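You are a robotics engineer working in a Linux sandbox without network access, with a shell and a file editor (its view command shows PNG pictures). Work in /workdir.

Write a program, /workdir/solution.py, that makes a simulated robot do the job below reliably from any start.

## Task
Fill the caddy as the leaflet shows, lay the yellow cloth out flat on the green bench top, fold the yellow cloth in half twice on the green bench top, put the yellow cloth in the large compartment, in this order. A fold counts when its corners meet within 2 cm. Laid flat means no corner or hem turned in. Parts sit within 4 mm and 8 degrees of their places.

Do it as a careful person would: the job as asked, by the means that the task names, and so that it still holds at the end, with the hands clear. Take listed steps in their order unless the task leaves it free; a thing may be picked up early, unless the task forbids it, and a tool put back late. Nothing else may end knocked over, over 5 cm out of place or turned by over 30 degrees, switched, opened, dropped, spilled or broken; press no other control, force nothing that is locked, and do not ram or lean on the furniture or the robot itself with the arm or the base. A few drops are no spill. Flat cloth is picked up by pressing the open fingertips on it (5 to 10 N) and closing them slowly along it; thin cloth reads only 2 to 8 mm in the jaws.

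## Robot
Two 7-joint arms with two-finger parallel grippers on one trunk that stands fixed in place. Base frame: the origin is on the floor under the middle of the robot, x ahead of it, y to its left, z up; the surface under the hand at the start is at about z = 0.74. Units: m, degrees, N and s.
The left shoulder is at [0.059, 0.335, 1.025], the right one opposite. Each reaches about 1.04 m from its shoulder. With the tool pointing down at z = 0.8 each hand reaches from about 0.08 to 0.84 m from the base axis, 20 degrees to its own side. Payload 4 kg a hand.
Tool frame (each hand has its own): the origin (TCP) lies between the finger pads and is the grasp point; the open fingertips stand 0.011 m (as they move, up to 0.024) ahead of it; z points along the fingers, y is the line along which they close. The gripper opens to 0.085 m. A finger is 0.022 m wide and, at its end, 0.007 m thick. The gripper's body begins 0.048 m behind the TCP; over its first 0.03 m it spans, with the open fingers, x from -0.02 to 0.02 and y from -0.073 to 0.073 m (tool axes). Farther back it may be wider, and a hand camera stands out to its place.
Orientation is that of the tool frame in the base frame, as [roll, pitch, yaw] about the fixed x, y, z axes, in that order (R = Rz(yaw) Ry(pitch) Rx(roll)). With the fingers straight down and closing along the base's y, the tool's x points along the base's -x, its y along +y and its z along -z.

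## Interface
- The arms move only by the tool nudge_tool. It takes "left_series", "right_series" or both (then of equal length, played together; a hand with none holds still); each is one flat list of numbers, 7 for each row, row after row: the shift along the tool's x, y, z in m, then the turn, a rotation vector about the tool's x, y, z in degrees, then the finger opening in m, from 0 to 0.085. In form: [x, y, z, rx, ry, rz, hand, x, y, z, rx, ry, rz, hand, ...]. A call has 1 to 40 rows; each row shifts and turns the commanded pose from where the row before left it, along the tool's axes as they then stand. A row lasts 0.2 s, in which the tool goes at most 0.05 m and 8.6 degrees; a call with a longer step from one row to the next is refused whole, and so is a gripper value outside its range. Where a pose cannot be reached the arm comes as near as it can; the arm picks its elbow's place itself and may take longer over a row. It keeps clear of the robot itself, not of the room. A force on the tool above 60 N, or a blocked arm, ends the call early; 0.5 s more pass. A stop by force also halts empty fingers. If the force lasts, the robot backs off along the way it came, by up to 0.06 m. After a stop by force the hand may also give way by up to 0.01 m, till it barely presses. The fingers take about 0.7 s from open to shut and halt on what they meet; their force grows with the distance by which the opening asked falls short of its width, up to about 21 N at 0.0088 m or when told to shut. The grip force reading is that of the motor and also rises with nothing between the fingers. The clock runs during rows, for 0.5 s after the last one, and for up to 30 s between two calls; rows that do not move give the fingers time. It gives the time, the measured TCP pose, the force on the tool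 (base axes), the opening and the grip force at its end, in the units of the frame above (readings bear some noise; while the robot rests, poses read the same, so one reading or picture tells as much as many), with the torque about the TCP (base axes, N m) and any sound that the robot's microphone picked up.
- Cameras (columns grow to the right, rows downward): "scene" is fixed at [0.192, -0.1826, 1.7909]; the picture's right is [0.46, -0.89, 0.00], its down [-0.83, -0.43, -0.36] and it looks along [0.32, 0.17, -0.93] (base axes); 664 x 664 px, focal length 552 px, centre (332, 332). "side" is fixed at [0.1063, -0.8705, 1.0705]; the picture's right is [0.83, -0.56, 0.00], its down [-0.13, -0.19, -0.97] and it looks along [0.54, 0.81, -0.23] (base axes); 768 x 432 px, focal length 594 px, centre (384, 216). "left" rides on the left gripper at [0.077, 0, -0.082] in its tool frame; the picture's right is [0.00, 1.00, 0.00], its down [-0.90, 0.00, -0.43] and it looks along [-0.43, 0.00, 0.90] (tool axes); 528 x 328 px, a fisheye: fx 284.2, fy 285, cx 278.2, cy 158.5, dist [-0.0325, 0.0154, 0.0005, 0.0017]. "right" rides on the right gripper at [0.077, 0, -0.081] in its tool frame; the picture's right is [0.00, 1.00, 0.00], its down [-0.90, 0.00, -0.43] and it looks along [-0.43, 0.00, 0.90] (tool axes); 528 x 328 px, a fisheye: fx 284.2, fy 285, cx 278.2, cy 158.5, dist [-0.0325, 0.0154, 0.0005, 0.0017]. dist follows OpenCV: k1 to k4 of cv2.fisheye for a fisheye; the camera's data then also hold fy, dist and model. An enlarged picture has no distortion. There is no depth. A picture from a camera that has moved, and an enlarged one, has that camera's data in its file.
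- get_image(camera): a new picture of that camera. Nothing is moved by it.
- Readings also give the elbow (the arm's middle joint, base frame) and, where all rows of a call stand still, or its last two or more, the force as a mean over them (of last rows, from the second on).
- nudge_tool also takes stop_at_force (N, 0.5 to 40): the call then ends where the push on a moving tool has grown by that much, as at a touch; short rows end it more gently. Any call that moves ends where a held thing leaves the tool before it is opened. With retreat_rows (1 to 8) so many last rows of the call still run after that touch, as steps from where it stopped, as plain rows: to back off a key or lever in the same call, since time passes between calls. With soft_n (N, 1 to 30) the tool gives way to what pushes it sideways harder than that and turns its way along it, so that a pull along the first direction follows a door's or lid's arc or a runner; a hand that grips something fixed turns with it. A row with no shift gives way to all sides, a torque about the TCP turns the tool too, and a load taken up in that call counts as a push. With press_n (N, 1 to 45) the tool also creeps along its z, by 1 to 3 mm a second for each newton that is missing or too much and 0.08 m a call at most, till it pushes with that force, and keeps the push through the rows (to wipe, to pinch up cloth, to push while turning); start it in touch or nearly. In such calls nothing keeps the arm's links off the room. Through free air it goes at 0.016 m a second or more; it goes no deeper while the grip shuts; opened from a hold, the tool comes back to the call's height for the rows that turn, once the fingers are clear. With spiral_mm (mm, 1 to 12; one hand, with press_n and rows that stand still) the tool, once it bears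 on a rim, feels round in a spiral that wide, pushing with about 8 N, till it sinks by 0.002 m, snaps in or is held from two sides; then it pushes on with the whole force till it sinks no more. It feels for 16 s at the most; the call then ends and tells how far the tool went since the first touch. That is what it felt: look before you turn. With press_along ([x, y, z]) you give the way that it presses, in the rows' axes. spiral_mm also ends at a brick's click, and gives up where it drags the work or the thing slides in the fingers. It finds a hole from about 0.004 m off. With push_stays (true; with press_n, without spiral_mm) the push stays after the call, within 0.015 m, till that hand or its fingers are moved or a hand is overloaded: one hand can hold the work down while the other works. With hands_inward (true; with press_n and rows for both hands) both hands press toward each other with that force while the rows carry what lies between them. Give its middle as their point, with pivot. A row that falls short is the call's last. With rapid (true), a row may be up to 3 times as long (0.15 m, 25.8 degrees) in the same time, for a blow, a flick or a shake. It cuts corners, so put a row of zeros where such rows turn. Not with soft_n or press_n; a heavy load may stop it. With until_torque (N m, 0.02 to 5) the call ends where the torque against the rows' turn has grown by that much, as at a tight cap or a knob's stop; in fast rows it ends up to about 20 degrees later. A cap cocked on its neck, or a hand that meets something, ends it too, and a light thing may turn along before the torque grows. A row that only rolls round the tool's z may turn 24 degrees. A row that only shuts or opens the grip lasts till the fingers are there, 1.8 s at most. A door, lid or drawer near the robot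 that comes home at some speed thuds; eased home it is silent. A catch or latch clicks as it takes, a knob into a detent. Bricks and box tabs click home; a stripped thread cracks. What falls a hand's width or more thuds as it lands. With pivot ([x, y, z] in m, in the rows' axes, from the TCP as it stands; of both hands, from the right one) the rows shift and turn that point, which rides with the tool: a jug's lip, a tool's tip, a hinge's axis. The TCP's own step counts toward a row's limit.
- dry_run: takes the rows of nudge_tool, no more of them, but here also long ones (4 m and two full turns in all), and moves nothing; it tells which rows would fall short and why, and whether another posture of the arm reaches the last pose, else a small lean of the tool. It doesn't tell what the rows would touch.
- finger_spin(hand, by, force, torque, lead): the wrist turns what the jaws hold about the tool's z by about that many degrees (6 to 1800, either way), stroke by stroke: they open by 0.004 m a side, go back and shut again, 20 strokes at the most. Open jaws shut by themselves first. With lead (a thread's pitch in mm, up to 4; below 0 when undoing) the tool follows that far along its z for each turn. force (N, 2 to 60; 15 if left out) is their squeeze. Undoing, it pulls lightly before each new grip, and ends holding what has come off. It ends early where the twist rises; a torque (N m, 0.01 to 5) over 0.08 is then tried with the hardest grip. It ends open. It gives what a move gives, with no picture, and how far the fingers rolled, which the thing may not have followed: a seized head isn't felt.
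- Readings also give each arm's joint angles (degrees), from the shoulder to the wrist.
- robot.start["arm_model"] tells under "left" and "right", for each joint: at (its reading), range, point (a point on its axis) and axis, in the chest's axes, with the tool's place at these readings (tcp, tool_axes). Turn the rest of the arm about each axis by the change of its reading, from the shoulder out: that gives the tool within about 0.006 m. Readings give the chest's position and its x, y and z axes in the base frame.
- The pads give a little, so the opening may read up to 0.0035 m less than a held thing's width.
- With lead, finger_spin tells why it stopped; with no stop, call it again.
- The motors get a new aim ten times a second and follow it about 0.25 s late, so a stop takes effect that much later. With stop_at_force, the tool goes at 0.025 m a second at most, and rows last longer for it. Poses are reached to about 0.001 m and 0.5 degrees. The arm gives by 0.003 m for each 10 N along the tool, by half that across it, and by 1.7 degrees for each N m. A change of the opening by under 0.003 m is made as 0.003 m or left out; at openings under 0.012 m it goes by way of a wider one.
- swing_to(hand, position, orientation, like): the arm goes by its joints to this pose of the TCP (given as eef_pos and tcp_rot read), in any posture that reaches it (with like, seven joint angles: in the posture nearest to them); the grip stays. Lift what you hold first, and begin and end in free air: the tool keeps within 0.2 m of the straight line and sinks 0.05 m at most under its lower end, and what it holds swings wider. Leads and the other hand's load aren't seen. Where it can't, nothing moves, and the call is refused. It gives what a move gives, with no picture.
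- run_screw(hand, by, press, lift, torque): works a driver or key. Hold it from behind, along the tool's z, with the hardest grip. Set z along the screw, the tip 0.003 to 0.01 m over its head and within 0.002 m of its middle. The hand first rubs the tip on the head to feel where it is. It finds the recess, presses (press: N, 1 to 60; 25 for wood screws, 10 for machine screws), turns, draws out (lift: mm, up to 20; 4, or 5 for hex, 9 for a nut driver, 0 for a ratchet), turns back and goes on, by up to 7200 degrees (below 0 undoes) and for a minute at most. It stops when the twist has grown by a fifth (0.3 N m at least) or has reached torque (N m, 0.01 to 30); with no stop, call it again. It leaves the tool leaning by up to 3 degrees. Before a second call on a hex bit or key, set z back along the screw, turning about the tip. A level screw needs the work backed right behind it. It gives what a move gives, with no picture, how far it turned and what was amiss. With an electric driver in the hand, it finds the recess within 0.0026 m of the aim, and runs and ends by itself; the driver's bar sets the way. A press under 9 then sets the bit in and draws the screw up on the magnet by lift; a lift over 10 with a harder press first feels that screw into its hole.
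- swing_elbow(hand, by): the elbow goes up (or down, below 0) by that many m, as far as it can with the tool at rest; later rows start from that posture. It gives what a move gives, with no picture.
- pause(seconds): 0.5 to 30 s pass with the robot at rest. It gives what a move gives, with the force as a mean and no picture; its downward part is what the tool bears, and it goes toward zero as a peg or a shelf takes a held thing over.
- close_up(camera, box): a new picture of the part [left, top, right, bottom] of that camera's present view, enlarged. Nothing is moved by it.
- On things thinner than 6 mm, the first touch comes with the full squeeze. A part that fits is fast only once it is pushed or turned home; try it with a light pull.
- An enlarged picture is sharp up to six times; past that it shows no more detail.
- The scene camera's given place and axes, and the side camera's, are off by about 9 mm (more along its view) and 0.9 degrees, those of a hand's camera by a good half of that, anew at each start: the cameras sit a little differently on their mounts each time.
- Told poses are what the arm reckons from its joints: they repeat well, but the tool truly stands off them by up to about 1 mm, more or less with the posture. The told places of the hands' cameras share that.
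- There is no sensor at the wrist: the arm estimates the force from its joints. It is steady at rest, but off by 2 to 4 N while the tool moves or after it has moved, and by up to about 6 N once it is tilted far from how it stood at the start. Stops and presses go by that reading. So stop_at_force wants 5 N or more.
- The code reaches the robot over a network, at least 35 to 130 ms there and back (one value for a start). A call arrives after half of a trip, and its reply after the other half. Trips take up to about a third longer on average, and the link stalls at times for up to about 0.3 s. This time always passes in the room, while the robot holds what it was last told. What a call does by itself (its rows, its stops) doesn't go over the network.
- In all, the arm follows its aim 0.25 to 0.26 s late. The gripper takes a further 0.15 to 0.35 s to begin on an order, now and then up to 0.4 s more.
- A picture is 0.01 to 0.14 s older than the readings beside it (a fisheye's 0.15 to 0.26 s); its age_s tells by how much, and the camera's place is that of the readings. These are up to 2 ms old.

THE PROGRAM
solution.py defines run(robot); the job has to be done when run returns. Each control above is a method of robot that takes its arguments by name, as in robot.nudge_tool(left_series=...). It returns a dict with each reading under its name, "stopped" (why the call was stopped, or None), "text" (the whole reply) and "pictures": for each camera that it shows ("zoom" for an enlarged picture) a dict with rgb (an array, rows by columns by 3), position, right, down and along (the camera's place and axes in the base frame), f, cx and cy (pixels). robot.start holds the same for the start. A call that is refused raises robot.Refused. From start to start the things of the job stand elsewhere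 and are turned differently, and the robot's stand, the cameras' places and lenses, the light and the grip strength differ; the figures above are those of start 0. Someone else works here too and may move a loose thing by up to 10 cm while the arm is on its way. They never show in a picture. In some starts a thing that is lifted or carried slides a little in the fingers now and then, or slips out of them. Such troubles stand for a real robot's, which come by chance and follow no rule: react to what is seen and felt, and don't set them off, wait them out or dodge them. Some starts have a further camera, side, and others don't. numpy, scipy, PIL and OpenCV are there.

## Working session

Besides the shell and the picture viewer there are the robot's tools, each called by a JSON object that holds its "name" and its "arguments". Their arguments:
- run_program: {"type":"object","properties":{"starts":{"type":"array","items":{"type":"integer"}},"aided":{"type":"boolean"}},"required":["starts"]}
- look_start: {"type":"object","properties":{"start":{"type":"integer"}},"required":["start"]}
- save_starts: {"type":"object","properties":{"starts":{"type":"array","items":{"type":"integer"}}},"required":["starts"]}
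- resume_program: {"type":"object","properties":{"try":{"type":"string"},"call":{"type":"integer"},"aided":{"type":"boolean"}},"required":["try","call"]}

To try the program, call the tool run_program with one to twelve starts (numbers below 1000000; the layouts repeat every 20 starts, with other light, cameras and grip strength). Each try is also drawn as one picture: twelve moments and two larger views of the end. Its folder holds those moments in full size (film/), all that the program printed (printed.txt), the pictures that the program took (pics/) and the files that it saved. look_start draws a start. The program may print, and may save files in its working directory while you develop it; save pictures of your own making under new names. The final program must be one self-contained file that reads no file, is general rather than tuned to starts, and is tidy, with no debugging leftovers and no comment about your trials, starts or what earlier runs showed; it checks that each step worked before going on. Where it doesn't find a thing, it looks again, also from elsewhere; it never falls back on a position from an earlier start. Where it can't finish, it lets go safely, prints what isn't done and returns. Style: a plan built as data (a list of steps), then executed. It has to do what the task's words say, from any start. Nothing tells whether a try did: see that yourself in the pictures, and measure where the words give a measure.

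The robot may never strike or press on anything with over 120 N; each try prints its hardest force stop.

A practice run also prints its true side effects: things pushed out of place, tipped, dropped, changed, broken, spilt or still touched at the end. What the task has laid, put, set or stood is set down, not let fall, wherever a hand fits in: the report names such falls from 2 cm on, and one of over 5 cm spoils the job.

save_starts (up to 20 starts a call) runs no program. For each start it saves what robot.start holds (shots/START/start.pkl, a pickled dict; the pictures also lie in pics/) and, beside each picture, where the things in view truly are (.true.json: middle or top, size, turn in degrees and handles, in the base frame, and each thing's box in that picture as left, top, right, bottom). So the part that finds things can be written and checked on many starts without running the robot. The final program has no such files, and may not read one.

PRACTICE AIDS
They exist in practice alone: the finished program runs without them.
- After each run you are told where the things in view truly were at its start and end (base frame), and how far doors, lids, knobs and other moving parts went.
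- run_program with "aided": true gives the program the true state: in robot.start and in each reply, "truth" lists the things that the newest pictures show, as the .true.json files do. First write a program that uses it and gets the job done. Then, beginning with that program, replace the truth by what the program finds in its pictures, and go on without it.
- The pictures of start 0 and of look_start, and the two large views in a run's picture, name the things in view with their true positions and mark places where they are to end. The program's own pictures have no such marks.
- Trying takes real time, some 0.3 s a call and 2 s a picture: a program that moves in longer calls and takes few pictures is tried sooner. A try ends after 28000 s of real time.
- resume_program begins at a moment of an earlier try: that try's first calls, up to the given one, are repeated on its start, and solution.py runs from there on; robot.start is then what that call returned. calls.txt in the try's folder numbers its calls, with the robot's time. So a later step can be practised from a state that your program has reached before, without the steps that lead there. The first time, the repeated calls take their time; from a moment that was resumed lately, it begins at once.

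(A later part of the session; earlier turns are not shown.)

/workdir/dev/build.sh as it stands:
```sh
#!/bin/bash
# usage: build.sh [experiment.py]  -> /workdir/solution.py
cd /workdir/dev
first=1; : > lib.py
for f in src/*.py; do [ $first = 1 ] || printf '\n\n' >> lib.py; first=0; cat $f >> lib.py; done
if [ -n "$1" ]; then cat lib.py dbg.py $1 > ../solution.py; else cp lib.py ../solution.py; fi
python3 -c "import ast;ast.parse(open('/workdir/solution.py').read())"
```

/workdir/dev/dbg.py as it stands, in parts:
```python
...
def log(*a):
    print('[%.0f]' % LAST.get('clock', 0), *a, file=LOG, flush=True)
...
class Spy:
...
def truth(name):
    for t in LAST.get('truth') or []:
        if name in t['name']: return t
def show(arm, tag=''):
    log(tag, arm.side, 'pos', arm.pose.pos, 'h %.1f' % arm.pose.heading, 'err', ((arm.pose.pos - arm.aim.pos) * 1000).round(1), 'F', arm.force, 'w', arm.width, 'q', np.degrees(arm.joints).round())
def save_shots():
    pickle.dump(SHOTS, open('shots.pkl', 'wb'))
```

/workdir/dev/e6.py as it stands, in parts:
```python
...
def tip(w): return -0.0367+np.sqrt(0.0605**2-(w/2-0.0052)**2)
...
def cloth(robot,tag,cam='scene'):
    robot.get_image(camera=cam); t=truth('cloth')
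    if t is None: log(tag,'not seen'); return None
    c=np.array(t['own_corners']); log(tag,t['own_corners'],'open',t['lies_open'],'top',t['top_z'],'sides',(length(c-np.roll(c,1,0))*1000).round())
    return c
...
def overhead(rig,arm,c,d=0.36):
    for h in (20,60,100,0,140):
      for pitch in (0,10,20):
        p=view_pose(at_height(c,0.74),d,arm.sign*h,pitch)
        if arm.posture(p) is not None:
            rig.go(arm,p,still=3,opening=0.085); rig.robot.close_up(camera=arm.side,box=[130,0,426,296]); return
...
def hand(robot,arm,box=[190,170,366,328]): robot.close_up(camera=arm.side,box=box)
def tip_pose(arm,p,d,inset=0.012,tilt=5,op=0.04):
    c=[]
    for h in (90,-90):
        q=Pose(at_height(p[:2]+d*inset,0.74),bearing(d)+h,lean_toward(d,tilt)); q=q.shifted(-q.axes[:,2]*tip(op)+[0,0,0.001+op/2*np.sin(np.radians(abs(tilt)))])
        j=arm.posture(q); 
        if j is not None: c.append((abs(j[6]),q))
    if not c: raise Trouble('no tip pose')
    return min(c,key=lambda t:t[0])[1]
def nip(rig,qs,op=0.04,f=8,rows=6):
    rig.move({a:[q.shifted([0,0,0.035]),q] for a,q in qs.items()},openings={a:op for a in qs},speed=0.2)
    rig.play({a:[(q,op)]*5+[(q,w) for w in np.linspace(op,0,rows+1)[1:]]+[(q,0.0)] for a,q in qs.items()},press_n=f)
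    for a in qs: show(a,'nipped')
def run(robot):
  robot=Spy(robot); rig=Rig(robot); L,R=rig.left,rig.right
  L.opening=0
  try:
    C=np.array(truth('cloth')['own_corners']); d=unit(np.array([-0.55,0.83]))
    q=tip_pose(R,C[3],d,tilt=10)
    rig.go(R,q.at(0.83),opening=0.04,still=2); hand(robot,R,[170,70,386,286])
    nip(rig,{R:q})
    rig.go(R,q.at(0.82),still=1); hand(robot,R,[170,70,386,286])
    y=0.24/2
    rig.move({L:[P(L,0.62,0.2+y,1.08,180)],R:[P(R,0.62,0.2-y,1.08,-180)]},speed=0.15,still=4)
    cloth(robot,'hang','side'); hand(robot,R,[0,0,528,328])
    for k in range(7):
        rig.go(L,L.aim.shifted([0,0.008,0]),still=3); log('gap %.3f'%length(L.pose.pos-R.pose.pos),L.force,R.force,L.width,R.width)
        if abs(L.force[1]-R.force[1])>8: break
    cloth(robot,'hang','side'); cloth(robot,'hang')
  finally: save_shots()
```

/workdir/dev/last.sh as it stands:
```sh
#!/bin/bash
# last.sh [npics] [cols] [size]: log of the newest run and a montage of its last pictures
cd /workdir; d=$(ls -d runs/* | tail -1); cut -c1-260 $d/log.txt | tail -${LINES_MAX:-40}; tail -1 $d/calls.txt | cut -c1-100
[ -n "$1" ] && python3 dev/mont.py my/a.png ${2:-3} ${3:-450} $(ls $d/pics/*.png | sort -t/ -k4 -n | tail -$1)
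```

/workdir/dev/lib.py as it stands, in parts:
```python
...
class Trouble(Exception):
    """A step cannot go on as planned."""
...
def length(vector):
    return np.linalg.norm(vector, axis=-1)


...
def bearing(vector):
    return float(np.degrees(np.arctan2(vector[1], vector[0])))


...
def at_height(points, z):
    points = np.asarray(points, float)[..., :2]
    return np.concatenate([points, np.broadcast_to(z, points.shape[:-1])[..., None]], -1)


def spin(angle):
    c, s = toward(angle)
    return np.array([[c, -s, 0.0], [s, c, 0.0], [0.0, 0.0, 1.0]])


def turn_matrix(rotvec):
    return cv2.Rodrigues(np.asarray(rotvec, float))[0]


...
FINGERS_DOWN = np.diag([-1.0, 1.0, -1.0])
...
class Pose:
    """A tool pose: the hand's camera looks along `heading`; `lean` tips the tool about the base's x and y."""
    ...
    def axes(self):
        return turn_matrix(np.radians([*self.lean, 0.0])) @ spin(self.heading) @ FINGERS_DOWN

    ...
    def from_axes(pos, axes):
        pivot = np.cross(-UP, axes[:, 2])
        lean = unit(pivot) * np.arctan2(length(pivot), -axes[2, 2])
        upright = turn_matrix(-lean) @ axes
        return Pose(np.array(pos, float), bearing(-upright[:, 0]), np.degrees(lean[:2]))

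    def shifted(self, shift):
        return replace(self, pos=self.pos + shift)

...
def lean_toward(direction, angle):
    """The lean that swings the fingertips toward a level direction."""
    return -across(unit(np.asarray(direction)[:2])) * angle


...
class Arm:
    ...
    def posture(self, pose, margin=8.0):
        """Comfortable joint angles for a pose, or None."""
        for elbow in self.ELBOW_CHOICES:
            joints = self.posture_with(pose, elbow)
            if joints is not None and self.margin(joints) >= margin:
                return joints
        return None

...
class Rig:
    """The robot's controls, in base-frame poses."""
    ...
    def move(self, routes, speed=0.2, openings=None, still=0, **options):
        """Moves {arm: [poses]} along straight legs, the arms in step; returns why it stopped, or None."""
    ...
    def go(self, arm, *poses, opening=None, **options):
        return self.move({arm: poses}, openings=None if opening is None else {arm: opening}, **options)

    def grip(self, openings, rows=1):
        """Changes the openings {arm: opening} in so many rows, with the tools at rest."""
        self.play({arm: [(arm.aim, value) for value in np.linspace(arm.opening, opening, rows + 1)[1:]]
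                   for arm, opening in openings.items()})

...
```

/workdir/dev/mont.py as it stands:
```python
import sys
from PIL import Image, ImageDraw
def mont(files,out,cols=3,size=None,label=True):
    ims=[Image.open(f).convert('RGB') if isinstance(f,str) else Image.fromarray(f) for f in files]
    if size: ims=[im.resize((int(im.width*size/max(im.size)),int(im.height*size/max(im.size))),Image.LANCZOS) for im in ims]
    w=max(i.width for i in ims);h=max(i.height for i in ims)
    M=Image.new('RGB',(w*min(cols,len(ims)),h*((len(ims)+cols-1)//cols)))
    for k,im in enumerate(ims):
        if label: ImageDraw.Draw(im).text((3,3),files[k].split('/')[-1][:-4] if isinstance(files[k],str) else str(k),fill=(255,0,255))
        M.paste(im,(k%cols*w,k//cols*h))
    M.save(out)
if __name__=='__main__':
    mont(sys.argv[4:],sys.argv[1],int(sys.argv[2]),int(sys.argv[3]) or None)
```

{"name": "resume_program", "arguments": {"try": "015_start0", "call": 61, "aided": true}}

```text
start 0: the program crashed; ended at 155 s after 0 calls; force stops 0; side effects: caddy brush black on the floor; caddy dauber on the floor; caddy tin on the floor; polish cloth is still touched; picture: runs/019_start0/film.png
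truly, at the start (base frame, m): wooden caddy middle [0.602, -0.34, 0.755], turned 97.0 degrees; divider middle [0.385, 0.171, 0.758], turned -89.0 degrees; cream shoe brush middle [0.63, -0.097, 0.759], turned 122.0 degrees; black shoe brush middle [0.472, 0.231, 0.759], turned -76.0 degrees; round dauber middle [0.569, 0.365, 0.758], turned 64.0 degrees; red wax tin middle [0.533, 0.113, 0.752], turned -120.0 degrees; yellow cloth middle [0.663, 0.229, 0.763], its own corners [[0.652, 0.242, 0.741], [0.665, 0.139, 0.741], [0.658, 0.328, 0.757], [0.635, 0.34, 0.741]], 21% lying open; green bench top top [0.68, -0.1, 0.74], turned -90.0 degrees; large compartment top [0.544, -0.348, 0.746], turned 97.0 degrees
truly, at the end (base frame, m): wooden caddy middle [0.602, -0.34, 0.755], turned 97.0 degrees; divider middle [0.414, 0.332, 0.758], turned -89.0 degrees; cream shoe brush middle [0.631, -0.097, 0.759], turned 121.0 degrees; round dauber middle [0.271, 0.933, 0.017], turned 158.0 degrees; red wax tin middle [0.287, 0.566, 0.012], turned -48.0 degrees; yellow cloth middle [0.575, 0.276, 0.771], its own corners [[0.61, 0.421, 0.886], [0.598, 0.252, 0.741], [0.604, 0.116, 0.744], [0.633, 0.194, 0.753]], 29% lying open; green bench top top [0.68, -0.1, 0.74], turned -90.0 degrees; large compartment top [0.544, -0.348, 0.746], turned 97.0 degrees; shoe care set leaflet middle [0.909, -0.103, 0.873], turned -89.0 degrees
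Traceback (most recent call last):
  File "solution.py", line 493, in run
    q=tip_pose(R,C[3],d,tilt=10)
  File "solution.py", line 482, in tip_pose
    if not c: raise Trouble('no tip pose')
              ^^^^^^^^^^^^^^^^^^^^^^^^^^^^
<run_path>.Trouble: no tip pose
```

```bash
cd /workdir; dev/last.sh 6 3 450
```

```text
61 155.3 s nudge_toolls: cannot access 'runs/019_start0/pics/*.png': No such file or directory
Traceback (most recent call last):
  File "/workdir/dev/mont.py", line 13, in <module>
    mont(sys.argv[4:],sys.argv[1],int(sys.argv[2]),int(sys.argv[3]) or None)
    ~~~~^^^^^^^^^^^^^^^^^^^^^^^^^^^^^^^^^^^^^^^^^^^^^^^^^^^^^^^^^^^^^^^^^^^^
  File "/workdir/dev/mont.py", line 6, in mont
    w=max(i.width for i in ims);h=max(i.height for i in ims)
ValueError: max() iterable argument is empty
```

View /workdir/my/a.png

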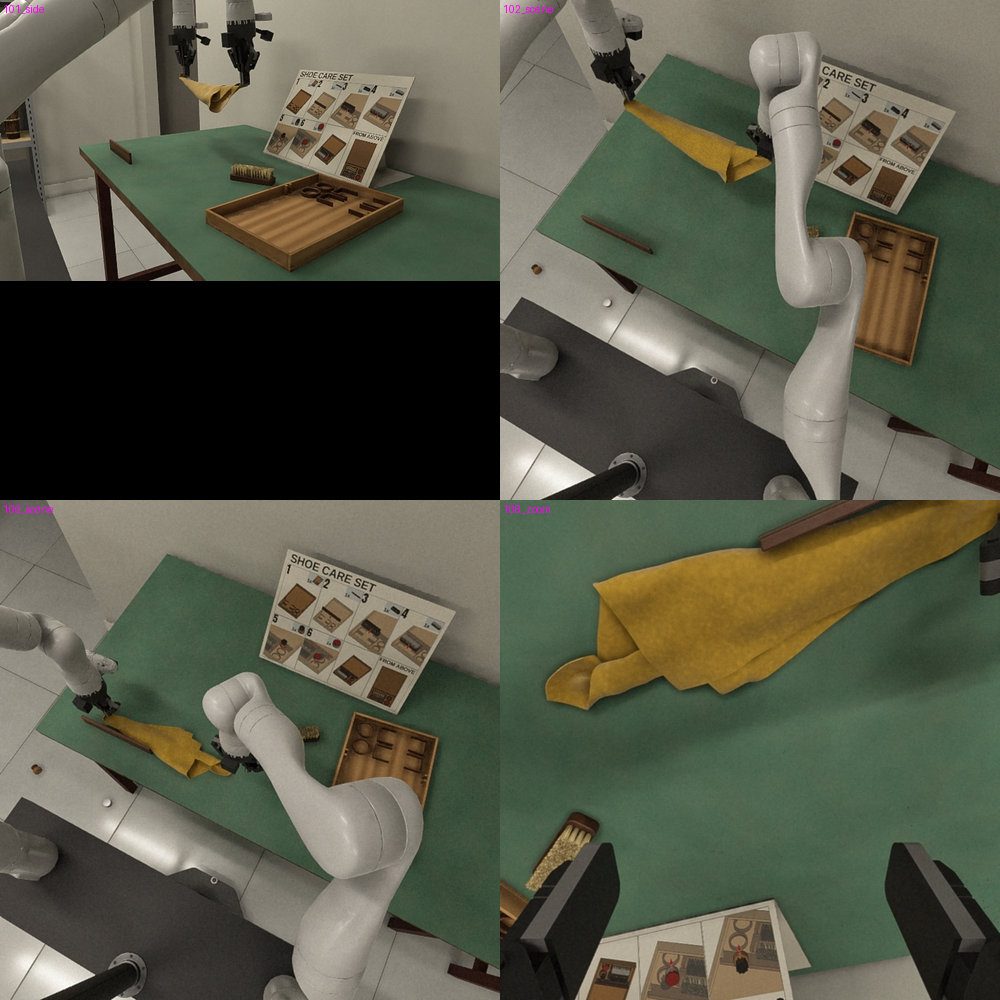

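```bash
cd /workdir; python3 - <<'EOF'
s=open('dev/common.py').read()
a=s.index('def tip_pose'); b=s.index('def nip')
s=s[:a]+'''def tip_pose(arm,p,d,inset=0.012,tilt=5,op=0.04):
  for pitch in (0,10,-10,20,-20,30,-30,40,-40):
    c=[]
    for h in (90,-90):
        A=turn_matrix(np.radians([*lean_toward(d,tilt),0]))@turn_matrix(np.radians([*(d*pitch),0]))@spin(bearing(d)+h)@FINGERS_DOWN
        q=Pose.from_axes(at_height(p[:2]+d*inset,0.74),A); q=q.shifted(-A[:,2]*tip(op)+[0,0,0.001+op/2*np.sin(np.radians(abs(tilt)))+0.008*np.sin(np.radians(abs(pitch)))])
        j=arm.posture(q)
        if j is not None and arm.posture(q.shifted([0,0,0.08])) is not None: c.append((abs(j[6]),q))
    if c: log('pitch',pitch); return min(c,key=lambda t:t[0])[1]
  raise Trouble('no tip pose')
'''+s[b:]
open('dev/common.py','w').write(s)
e=open('dev/e6.py').read(); open('dev/e6.py','w').write(s+e[e.index('def run('):])
EOF
dev/build.sh e6.py
```

```text
(no output)
```

{"name": "resume_program", "arguments": {"try": "015_start0", "call": 61, "aided": true}}

```text
start 0: the program ran to its end; ended at 174 s after 15 calls; force stops 0; side effects: caddy brush black on the floor; caddy dauber on the floor; caddy tin on the floor; polish cloth is still touched; picture: runs/020_start0/film.png
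truly, at the start (base frame, m): wooden caddy middle [0.602, -0.34, 0.755], turned 97.0 degrees; divider middle [0.385, 0.171, 0.758], turned -89.0 degrees; cream shoe brush middle [0.63, -0.097, 0.759], turned 122.0 degrees; black shoe brush middle [0.472, 0.231, 0.759], turned -76.0 degrees; round dauber middle [0.569, 0.365, 0.758], turned 64.0 degrees; red wax tin middle [0.533, 0.113, 0.752], turned -120.0 degrees; yellow cloth middle [0.663, 0.229, 0.763], its own corners [[0.652, 0.242, 0.741], [0.665, 0.139, 0.741], [0.658, 0.328, 0.757], [0.635, 0.34, 0.741]], 21% lying open; green bench top top [0.68, -0.1, 0.74], turned -90.0 degrees; large compartment top [0.544, -0.348, 0.746], turned 97.0 degrees
truly, at the end (base frame, m): wooden caddy middle [0.602, -0.34, 0.755], turned 97.0 degrees; divider middle [0.414, 0.332, 0.758], turned -89.0 degrees; cream shoe brush middle [0.631, -0.097, 0.759], turned 121.0 degrees; round dauber middle [0.271, 0.933, 0.017], turned 158.0 degrees; red wax tin middle [0.287, 0.566, 0.012], turned -48.0 degrees; yellow cloth middle [0.597, 0.216, 0.936], its own corners [[0.63, 0.349, 1.065], [0.571, 0.34, 0.81], [0.627, 0.08, 0.795], [0.62, 0.086, 1.057]], 19% lying open; green bench top top [0.68, -0.1, 0.74], turned -90.0 degrees; large compartment top [0.544, -0.348, 0.746], turned 97.0 degrees; shoe care set leaflet middle [0.909, -0.103, 0.873], turned -89.0 degrees
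```

```bash
cd /workdir; dev/last.sh 6 3 450
```

```text
[155] pitch -10
[163] nipped right pos [0.6269 0.2008 0.7662] h -147.2 err [0. 0. 0.] F [ 0.55 -2.7   6.81] w 0.0024 q [ 34.  78. -35.  26.  27.  68. -13.]
[168] hang [[0.63, 0.321, 1.065], [0.563, 0.313, 0.812], [0.635, 0.063, 0.799], [0.622, 0.082, 1.056]] open 0.23 top 1.07 sides [239. 262. 260. 258.]
[170] gap 0.249 [-0.04  0.4  -0.16] [0.76 1.24 0.56] 0.0016 0.0024
[171] gap 0.257 [ 0.71  1.04 -0.96] [0.76 1.39 0.58] 0.0016 0.0024
[172] gap 0.262 [ 0.1  -2.74 -0.01] [0.34 3.83 0.07] 0.0016 0.0024
[174] gap 0.265 [-0.54 -6.28 -0.18] [0.41 6.47 0.27] 0.0016 0.0029
[174] hang [[0.63, 0.349, 1.065], [0.571, 0.341, 0.81], [0.626, 0.079, 0.795], [0.62, 0.086, 1.057]] open 0.19 top 1.07 sides [263. 262. 268. 262.]
[174] hang [[0.63, 0.349, 1.065], [0.571, 0.34, 0.81], [0.627, 0.08, 0.795], [0.62, 0.086, 1.057]] open 0.19 top 1.07 sides [263. 262. 266. 262.]
76 173.7 s get_image
```

View /workdir/my/a.png

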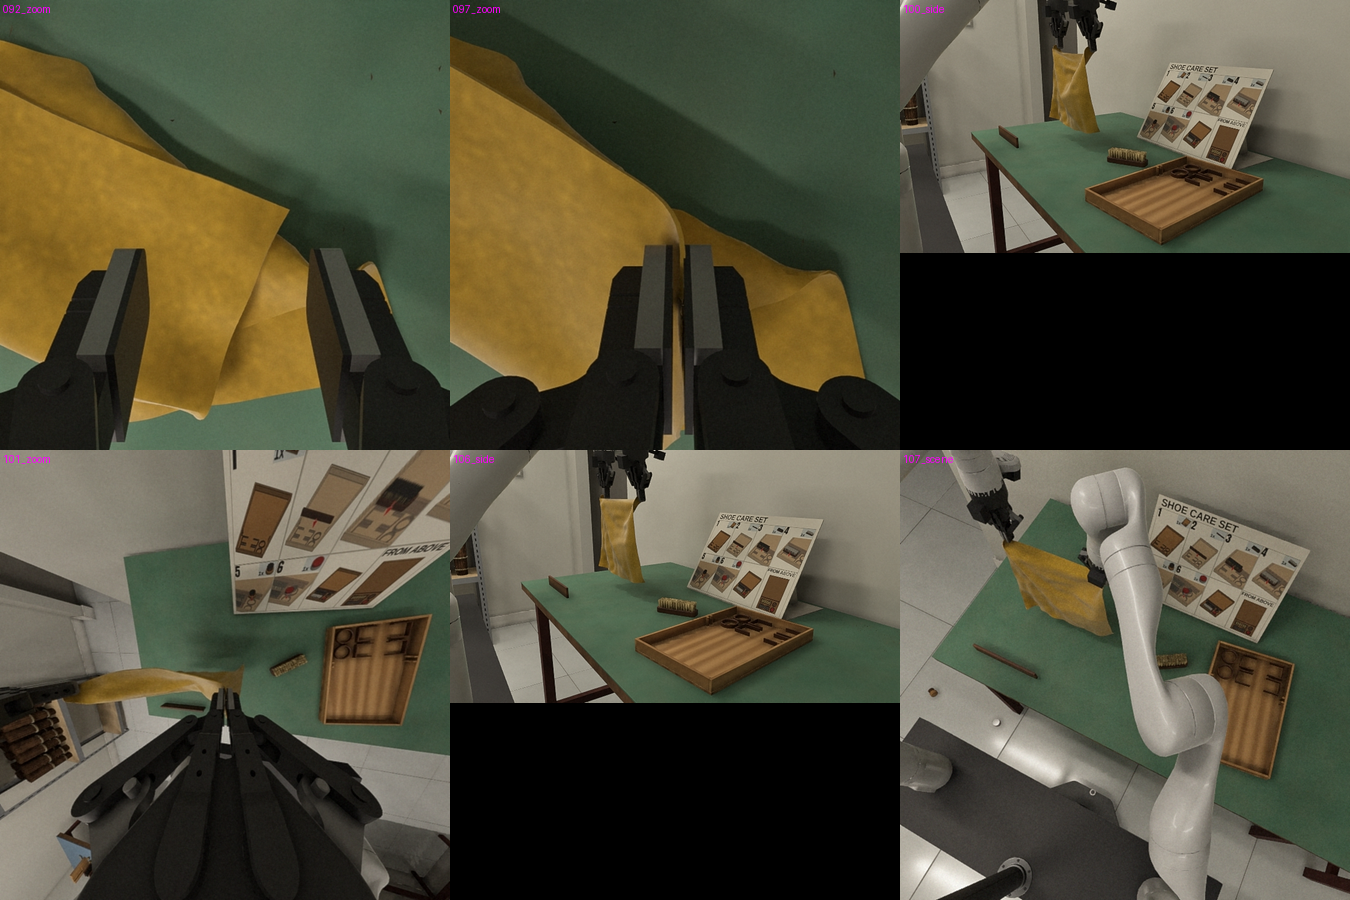

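```bash
cd /workdir; cat dev/common.py > dev/e6.py; cat >> dev/e6.py <<'EOF'
def run(robot):
  robot=Spy(robot); rig=Rig(robot); L,R=rig.left,rig.right
  L.opening=R.opening=0
  try:
    y=0.257/2
    def both(x,z,lean):
        o={}
        for a in (L,R):
            q=Pose(np.array([x,0.18+a.sign*y,z]),180,lean_toward([1,0],lean)); o[a]=q.shifted(-q.axes[:,2]*0.0236)
        return o
    W=[both(0.77,1.04,35),both(0.755,1.01,35),both(0.50,0.765,35),both(0.47,0.748,35)]
    rig.move({a:[w[a] for w in W] for a in (L,R)},speed=0.14,still=1)
    cloth(robot,'down','side')
    rig.grip({L:0.025,R:0.025},2)
    rig.move({a:[a.aim.shifted([-0.015,a.sign*0.02,0.015]),a.aim.shifted([-0.02,a.sign*0.06,0.12])] for a in (L,R)})
    rig.go(R,Pose(np.array([0.45,-0.25,0.98]),-110))
    C=cloth(robot,'laid'); overhead(rig,L,C.mean(0),0.42)
  finally: save_shots()
EOF
dev/build.sh e6.py
```

```text
(no output)
```

{"name": "resume_program", "arguments": {"try": "020_start0", "call": 76, "aided": true}}

```text
start 0: the program crashed; ended at 174 s after 0 calls; force stops 0; side effects: caddy brush black on the floor; caddy dauber on the floor; caddy tin on the floor; polish cloth is still touched; picture: runs/021_start0/film.png
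truly, at the start (base frame, m): wooden caddy middle [0.602, -0.34, 0.755], turned 97.0 degrees; divider middle [0.385, 0.171, 0.758], turned -89.0 degrees; cream shoe brush middle [0.63, -0.097, 0.759], turned 122.0 degrees; black shoe brush middle [0.472, 0.231, 0.759], turned -76.0 degrees; round dauber middle [0.569, 0.365, 0.758], turned 64.0 degrees; red wax tin middle [0.533, 0.113, 0.752], turned -120.0 degrees; yellow cloth middle [0.663, 0.229, 0.763], its own corners [[0.652, 0.242, 0.741], [0.665, 0.139, 0.741], [0.658, 0.328, 0.757], [0.635, 0.34, 0.741]], 21% lying open; green bench top top [0.68, -0.1, 0.74], turned -90.0 degrees; large compartment top [0.544, -0.348, 0.746], turned 97.0 degrees
truly, at the end (base frame, m): wooden caddy middle [0.602, -0.34, 0.755], turned 97.0 degrees; divider middle [0.414, 0.332, 0.758], turned -89.0 degrees; cream shoe brush middle [0.631, -0.097, 0.759], turned 121.0 degrees; round dauber middle [0.271, 0.933, 0.017], turned 158.0 degrees; red wax tin middle [0.287, 0.566, 0.012], turned -48.0 degrees; yellow cloth middle [0.597, 0.216, 0.936], its own corners [[0.63, 0.349, 1.065], [0.571, 0.34, 0.81], [0.627, 0.08, 0.795], [0.62, 0.086, 1.057]], 19% lying open; green bench top top [0.68, -0.1, 0.74], turned -90.0 degrees; large compartment top [0.544, -0.348, 0.746], turned 97.0 degrees; shoe care set leaflet middle [0.909, -0.103, 0.873], turned -89.0 degrees
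Traceback (most recent call last):
  File "solution.py", line 501, in run
    rig.move({a:[w[a] for w in W] for a in (L,R)},speed=0.14,still=1)
    ~~~~~~~~^^^^^^^^^^^^^^^^^^^^^^^^^^^^^^^^^^^^^^^^^^^^^^^^^^^^^^^^^
  File "solution.py", line 285, in move
    raise Trouble(f"the {arm.side} arm cannot reach {np.round(goal.pos, 3)}")
<run_path>.Trouble: the left arm cannot reach [0.486 0.308 0.784]
```

```bash
cd /workdir; dev/last.sh 3 3 500
```

```text
76 173.7 s get_image
```

View /workdir/my/a.png

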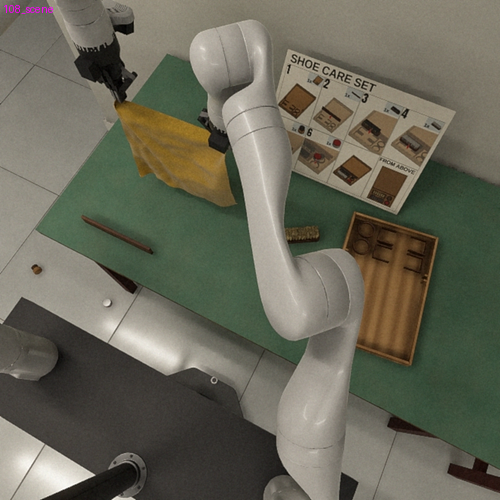

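```bash
cd /workdir; cat >> dev/common.py <<'EOF'
def T(arm,tip_pos,h,lean=(0,0)):
    tip_pos=np.array(tip_pos,float); out=tip_pos[:2]-arm.shoulder[:2]
    for k in sorted(range(-50,61,5),key=abs):
        q=Pose(tip_pos,h,np.array(lean,float)+lean_toward(out,k)); q=q.shifted(-q.axes[:,2]*0.0236)
        if arm.posture(q,10) is not None: return q
    raise Trouble(f'no pose {tip_pos}')
EOF
cat dev/common.py > dev/e6.py; cat >> dev/e6.py <<'EOF'
def run(robot):
  robot=Spy(robot); rig=Rig(robot); L,R=rig.left,rig.right
  L.opening=R.opening=0
  try:
    y=0.257/2
    def both(x,z,lean): return {a:T(a,[x,0.18+a.sign*y,z],180,lean_toward([1,0],lean)) for a in (L,R)}
    W=[both(0.77,1.04,30),both(0.755,1.01,30),both(0.50,0.765,20),both(0.47,0.748,20)]
    rig.move({a:[w[a] for w in W] for a in (L,R)},speed=0.14,still=1)
    cloth(robot,'down','side')
    rig.grip({L:0.025,R:0.025},2)
    rig.move({a:[a.aim.shifted([-0.01,a.sign*0.02,0.015]),a.aim.shifted([0.0,a.sign*0.06,0.12])] for a in (L,R)})
    rig.go(R,Pose(np.array([0.45,-0.25,0.98]),-110))
    C=cloth(robot,'laid'); overhead(rig,L,C.mean(0),0.42)
  finally: save_shots()
EOF
dev/build.sh e6.py
```

```text
(no output)
```

{"name": "resume_program", "arguments": {"try": "020_start0", "call": 76, "aided": true}}

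```text
start 0: the program ran to its end; ended at 193 s after 8 calls; force stops 0; side effects: caddy brush black on the floor; caddy dauber on the floor; caddy tin on the floor; picture: runs/022_start0/film.png
truly, at the start (base frame, m): wooden caddy middle [0.602, -0.34, 0.755], turned 97.0 degrees; divider middle [0.385, 0.171, 0.758], turned -89.0 degrees; cream shoe brush middle [0.63, -0.097, 0.759], turned 122.0 degrees; black shoe brush middle [0.472, 0.231, 0.759], turned -76.0 degrees; round dauber middle [0.569, 0.365, 0.758], turned 64.0 degrees; red wax tin middle [0.533, 0.113, 0.752], turned -120.0 degrees; yellow cloth middle [0.663, 0.229, 0.763], its own corners [[0.652, 0.242, 0.741], [0.665, 0.139, 0.741], [0.658, 0.328, 0.757], [0.635, 0.34, 0.741]], 21% lying open; green bench top top [0.68, -0.1, 0.74], turned -90.0 degrees; large compartment top [0.544, -0.348, 0.746], turned 97.0 degrees
truly, at the end (base frame, m): wooden caddy middle [0.602, -0.34, 0.755], turned 97.0 degrees; divider middle [0.414, 0.332, 0.758], turned -89.0 degrees; cream shoe brush middle [0.631, -0.097, 0.759], turned 121.0 degrees; round dauber middle [0.271, 0.933, 0.017], turned 158.0 degrees; red wax tin middle [0.287, 0.566, 0.012], turned -48.0 degrees; yellow cloth middle [0.563, 0.173, 0.743], its own corners [[0.465, 0.302, 0.774], [0.683, 0.278, 0.741], [0.704, 0.027, 0.746], [0.482, 0.039, 0.744]], 82% lying open; green bench top top [0.68, -0.1, 0.74], turned -90.0 degrees; large compartment top [0.544, -0.348, 0.746], turned 97.0 degrees
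```

```bash
cd /workdir; dev/last.sh 3 3 500
```

```text
[180] down [[0.478, 0.312, 0.76], [0.685, 0.277, 0.741], [0.705, 0.027, 0.746], [0.466, 0.049, 0.755]] open 0.83 top 0.765 sides [263. 211. 251. 240.]
[187] laid [[0.465, 0.302, 0.774], [0.683, 0.278, 0.741], [0.704, 0.027, 0.746], [0.482, 0.039, 0.744]] open 0.82 top 0.774 sides [265. 222. 252. 222.]
84 193.2 s close_up
```

View /workdir/my/a.png

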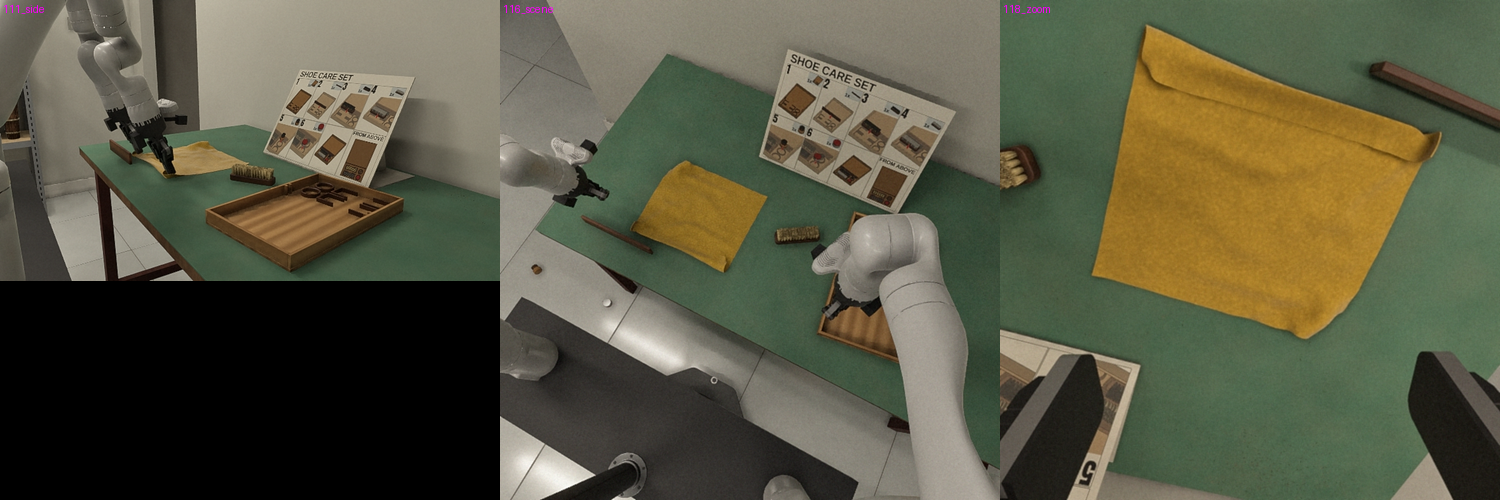

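```bash
cd /workdir; cat dev/common.py > dev/e6.py; cat >> dev/e6.py <<'EOF'
def run(robot):
  robot=Spy(robot); rig=Rig(robot); L,R=rig.left,rig.right
  try:
    C=np.array(truth('cloth')['own_corners'])[:,:2]
    d=np.array([-1.,0]); pl=np.array([0.703,0.272]); pr=C[2]+[0,0.010]
    qs={L:tip_pose(L,pl,d),R:tip_pose(R,pr,d)}
    rig.move({a:[q.shifted([0,0,0.08])] for a,q in qs.items()},openings={L:0.04,R:0.04},still=1)
    hand(robot,L,[170,70,386,286]);hand(robot,R,[170,70,386,286])
    nip(rig,qs)
    y=length(pl-pr)/2
    def both(x,z,lean): return {a:T(a,[x,0.16+a.sign*y,z],qs[a].heading,lean_toward([1,0],lean)) for a in (L,R)}
    W=[both(0.69,0.80,0)]
    rig.move({a:[w[a] for w in W] for a in (L,R)},speed=0.14,still=1)
    hand(robot,L,[170,70,386,286]);hand(robot,R,[170,70,386,286])
    W=[both(0.66,1.03,10),both(0.79,1.03,25)]
    rig.move({a:[w[a] for w in W] for a in (L,R)},speed=0.14,still=2); show(L); show(R)
    cloth(robot,'up','side')
    W=[both(0.775,0.99,25),both(0.53,0.77,20),both(0.47,0.746,20)]
    rig.move({a:[w[a] for w in W] for a in (L,R)},speed=0.14,still=1)
    rig.grip({L:0.025,R:0.025},2)
    rig.move({a:[a.aim.shifted([-0.015,a.sign*0.02,0.015]),a.aim.shifted([0.0,a.sign*0.06,0.12])] for a in (L,R)})
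    rig.go(R,Pose(np.array([0.45,-0.25,0.98]),-110))
    C=cloth(robot,'laid'); overhead(rig,L,C.mean(0),0.42)
  finally: save_shots()
EOF
dev/build.sh e6.py
```

```text
(no output)
```

{"name": "resume_program", "arguments": {"try": "022_start0", "call": 84, "aided": true}}

```text
start 0: the program ran to its end; ended at 228 s after 17 calls; force stops 0; side effects: caddy brush black on the floor; caddy dauber on the floor; caddy tin on the floor; picture: runs/023_start0/film.png
truly, at the start (base frame, m): wooden caddy middle [0.602, -0.34, 0.755], turned 97.0 degrees; divider middle [0.385, 0.171, 0.758], turned -89.0 degrees; cream shoe brush middle [0.63, -0.097, 0.759], turned 122.0 degrees; black shoe brush middle [0.472, 0.231, 0.759], turned -76.0 degrees; round dauber middle [0.569, 0.365, 0.758], turned 64.0 degrees; red wax tin middle [0.533, 0.113, 0.752], turned -120.0 degrees; yellow cloth middle [0.663, 0.229, 0.763], its own corners [[0.652, 0.242, 0.741], [0.665, 0.139, 0.741], [0.658, 0.328, 0.757], [0.635, 0.34, 0.741]], 21% lying open; green bench top top [0.68, -0.1, 0.74], turned -90.0 degrees; large compartment top [0.544, -0.348, 0.746], turned 97.0 degrees
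truly, at the end (base frame, m): wooden caddy middle [0.602, -0.34, 0.755], turned 97.0 degrees; divider middle [0.396, 0.332, 0.744], turned -89.0 degrees; cream shoe brush middle [0.631, -0.097, 0.759], turned 121.0 degrees; round dauber middle [0.271, 0.933, 0.017], turned 158.0 degrees; red wax tin middle [0.287, 0.566, 0.012], turned -48.0 degrees; yellow cloth middle [0.618, 0.273, 0.753], its own corners [[0.682, 0.325, 0.741], [0.46, 0.308, 0.765], [0.698, 0.238, 0.759], [0.624, 0.234, 0.744]], 39% lying open; green bench top top [0.68, -0.1, 0.74], turned -90.0 degrees; large compartment top [0.544, -0.348, 0.746], turned 97.0 degrees
```

```bash
cd /workdir; dev/last.sh 7 4 400
```

```text
[193] pitch 0
[193] pitch -20
[206] nipped left pos [0.6952 0.273  0.7653] h 90.2 err [0. 0. 0.] F [1.9  0.6  7.47] w 0.0072 q [ -8.  70. -40.  50.  38.  75.  67.]
[206] nipped right pos [0.6964 0.0298 0.7668] h -90.8 err [0. 0. 0.] F [ 3.14 -0.73  7.69] w 0.0089 q [ 12.  79. -44.  30.  25.  73.  61.]
[207]   ! 6 nudge_tool stopped in row 4 (right hand): the held thing left the tool; the commanded pose is now the measured one {}
[212]  left pos [0.7803 0.277  1.0515] h 90.0 err [ 0.3 -0.5  0.1] F [-1.99  1.29  0.94] w 0.0019 q [-10.  47. -43.  49.  39.  69.  68.]
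[212]  right pos [0.777  0.0412 1.0493] h -90.8 err [ 0.2  0.5 -0.2] F [ 0.31 -0.29 -0.12] w 0.0 q [ 25.  55. -29.  32.  42.  68.  46.]
[212] up [[0.762, 0.327, 0.754], [0.787, 0.314, 1.048], [0.867, 0.273, 0.827], [0.696, 0.239, 0.774]] open 0.18 top 1.048 sides [112. 295. 239. 182.]
[224] laid [[0.682, 0.325, 0.741], [0.46, 0.308, 0.765], [0.698, 0.238, 0.759], [0.624, 0.234, 0.744]] open 0.39 top 0.784 sides [108. 224. 248.  76.]
101 227.8 s close_up
```

View /workdir/my/a.png

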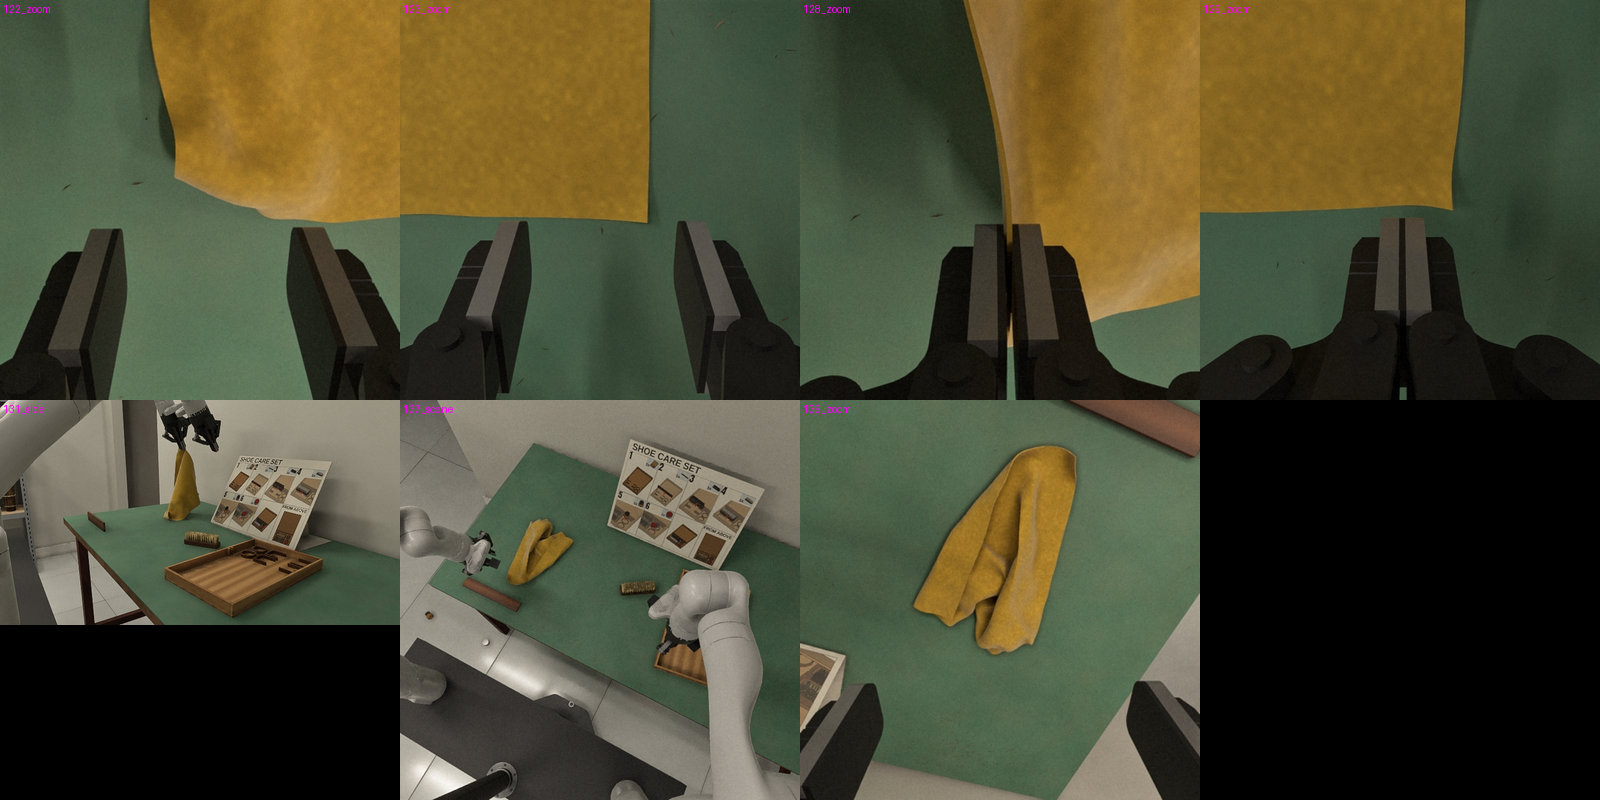

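```bash
cd /workdir; cat dev/common.py > dev/e6.py; cat >> dev/e6.py <<'EOF'
def run(robot):
  robot=Spy(robot); rig=Rig(robot); L,R=rig.left,rig.right
  L.opening=R.opening=0
  try:
    def both(x,z,lean,hs,gap=0.257): return {a:T(a,[x,0.19+a.sign*gap/2,z],h,lean_toward([1,0],lean)) for a,h in zip((L,R),hs)}
    def go(*W,**k): rig.move({a:[w[a] for w in W] for a in (L,R)},speed=0.14,**k); log(L.force,R.force,L.width,R.width)
    go(both(0.62,1.05,0,(180,-180),0.25))
    for hs in ((135,-135),(90,-90),(45,-45)):
        go(both(0.62,1.05,0,hs,0.25),still=2); 
        if hs[0]!=135: hand(robot,L,[120,30,420,328]); hand(robot,R,[120,30,420,328])
    robot.close_up(camera='side',box=[120,0,340,220]); log(truth('cloth')['own_corners'])
  finally: save_shots()
EOF
dev/build.sh e6.py
```

```text
(no output)
```

{"name": "resume_program", "arguments": {"try": "020_start0", "call": 76, "aided": true}}

```text
start 0: the program ran to its end; ended at 183 s after 9 calls; force stops 0; side effects: caddy brush black on the floor; caddy dauber on the floor; caddy tin on the floor; polish cloth is still touched; picture: runs/024_start0/film.png
truly, at the start (base frame, m): wooden caddy middle [0.602, -0.34, 0.755], turned 97.0 degrees; divider middle [0.385, 0.171, 0.758], turned -89.0 degrees; cream shoe brush middle [0.63, -0.097, 0.759], turned 122.0 degrees; black shoe brush middle [0.472, 0.231, 0.759], turned -76.0 degrees; round dauber middle [0.569, 0.365, 0.758], turned 64.0 degrees; red wax tin middle [0.533, 0.113, 0.752], turned -120.0 degrees; yellow cloth middle [0.663, 0.229, 0.763], its own corners [[0.652, 0.242, 0.741], [0.665, 0.139, 0.741], [0.658, 0.328, 0.757], [0.635, 0.34, 0.741]], 21% lying open; green bench top top [0.68, -0.1, 0.74], turned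 -90.0 degrees; large compartment top [0.544, -0.348, 0.746], turned 97.0 degrees
truly, at the end (base frame, m): wooden caddy middle [0.602, -0.34, 0.755], turned 97.0 degrees; divider middle [0.414, 0.332, 0.758], turned -89.0 degrees; cream shoe brush middle [0.631, -0.097, 0.759], turned 121.0 degrees; round dauber middle [0.271, 0.933, 0.017], turned 158.0 degrees; red wax tin middle [0.287, 0.566, 0.012], turned -48.0 degrees; yellow cloth middle [0.623, 0.19, 0.929], its own corners [[0.615, 0.313, 1.058], [0.606, 0.313, 0.796], [0.658, 0.047, 0.79], [0.622, 0.06, 1.056]], 11% lying open; green bench top top [0.68, -0.1, 0.74], turned -90.0 degrees; large compartment top [0.544, -0.348, 0.746], turned 97.0 degrees; shoe care set leaflet middle [0.909, -0.103, 0.873], turned -89.0 degrees
```

```bash
cd /workdir; dev/last.sh 5 3 420
```

```text
[175] [-0.1  0.6  0.1] [-0.9  3.1  0.1] 0.0016 0.0024
[177] [ 0.14 -3.45  0.3 ] [-0.82  6.01  0.19] 0.0019 0.0029
[180] [-0.38 -3.24 -0.09] [-0.02  5.7   0.01] 0.0016 0.0024
[183] [-0.46 -0.96  0.33] [-0.41  2.5  -0.06] 0.0016 0.0024
[183] [[0.615, 0.313, 1.058], [0.606, 0.313, 0.796], [0.658, 0.047, 0.79], [0.622, 0.06, 1.056]]
85 182.8 s close_up
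```

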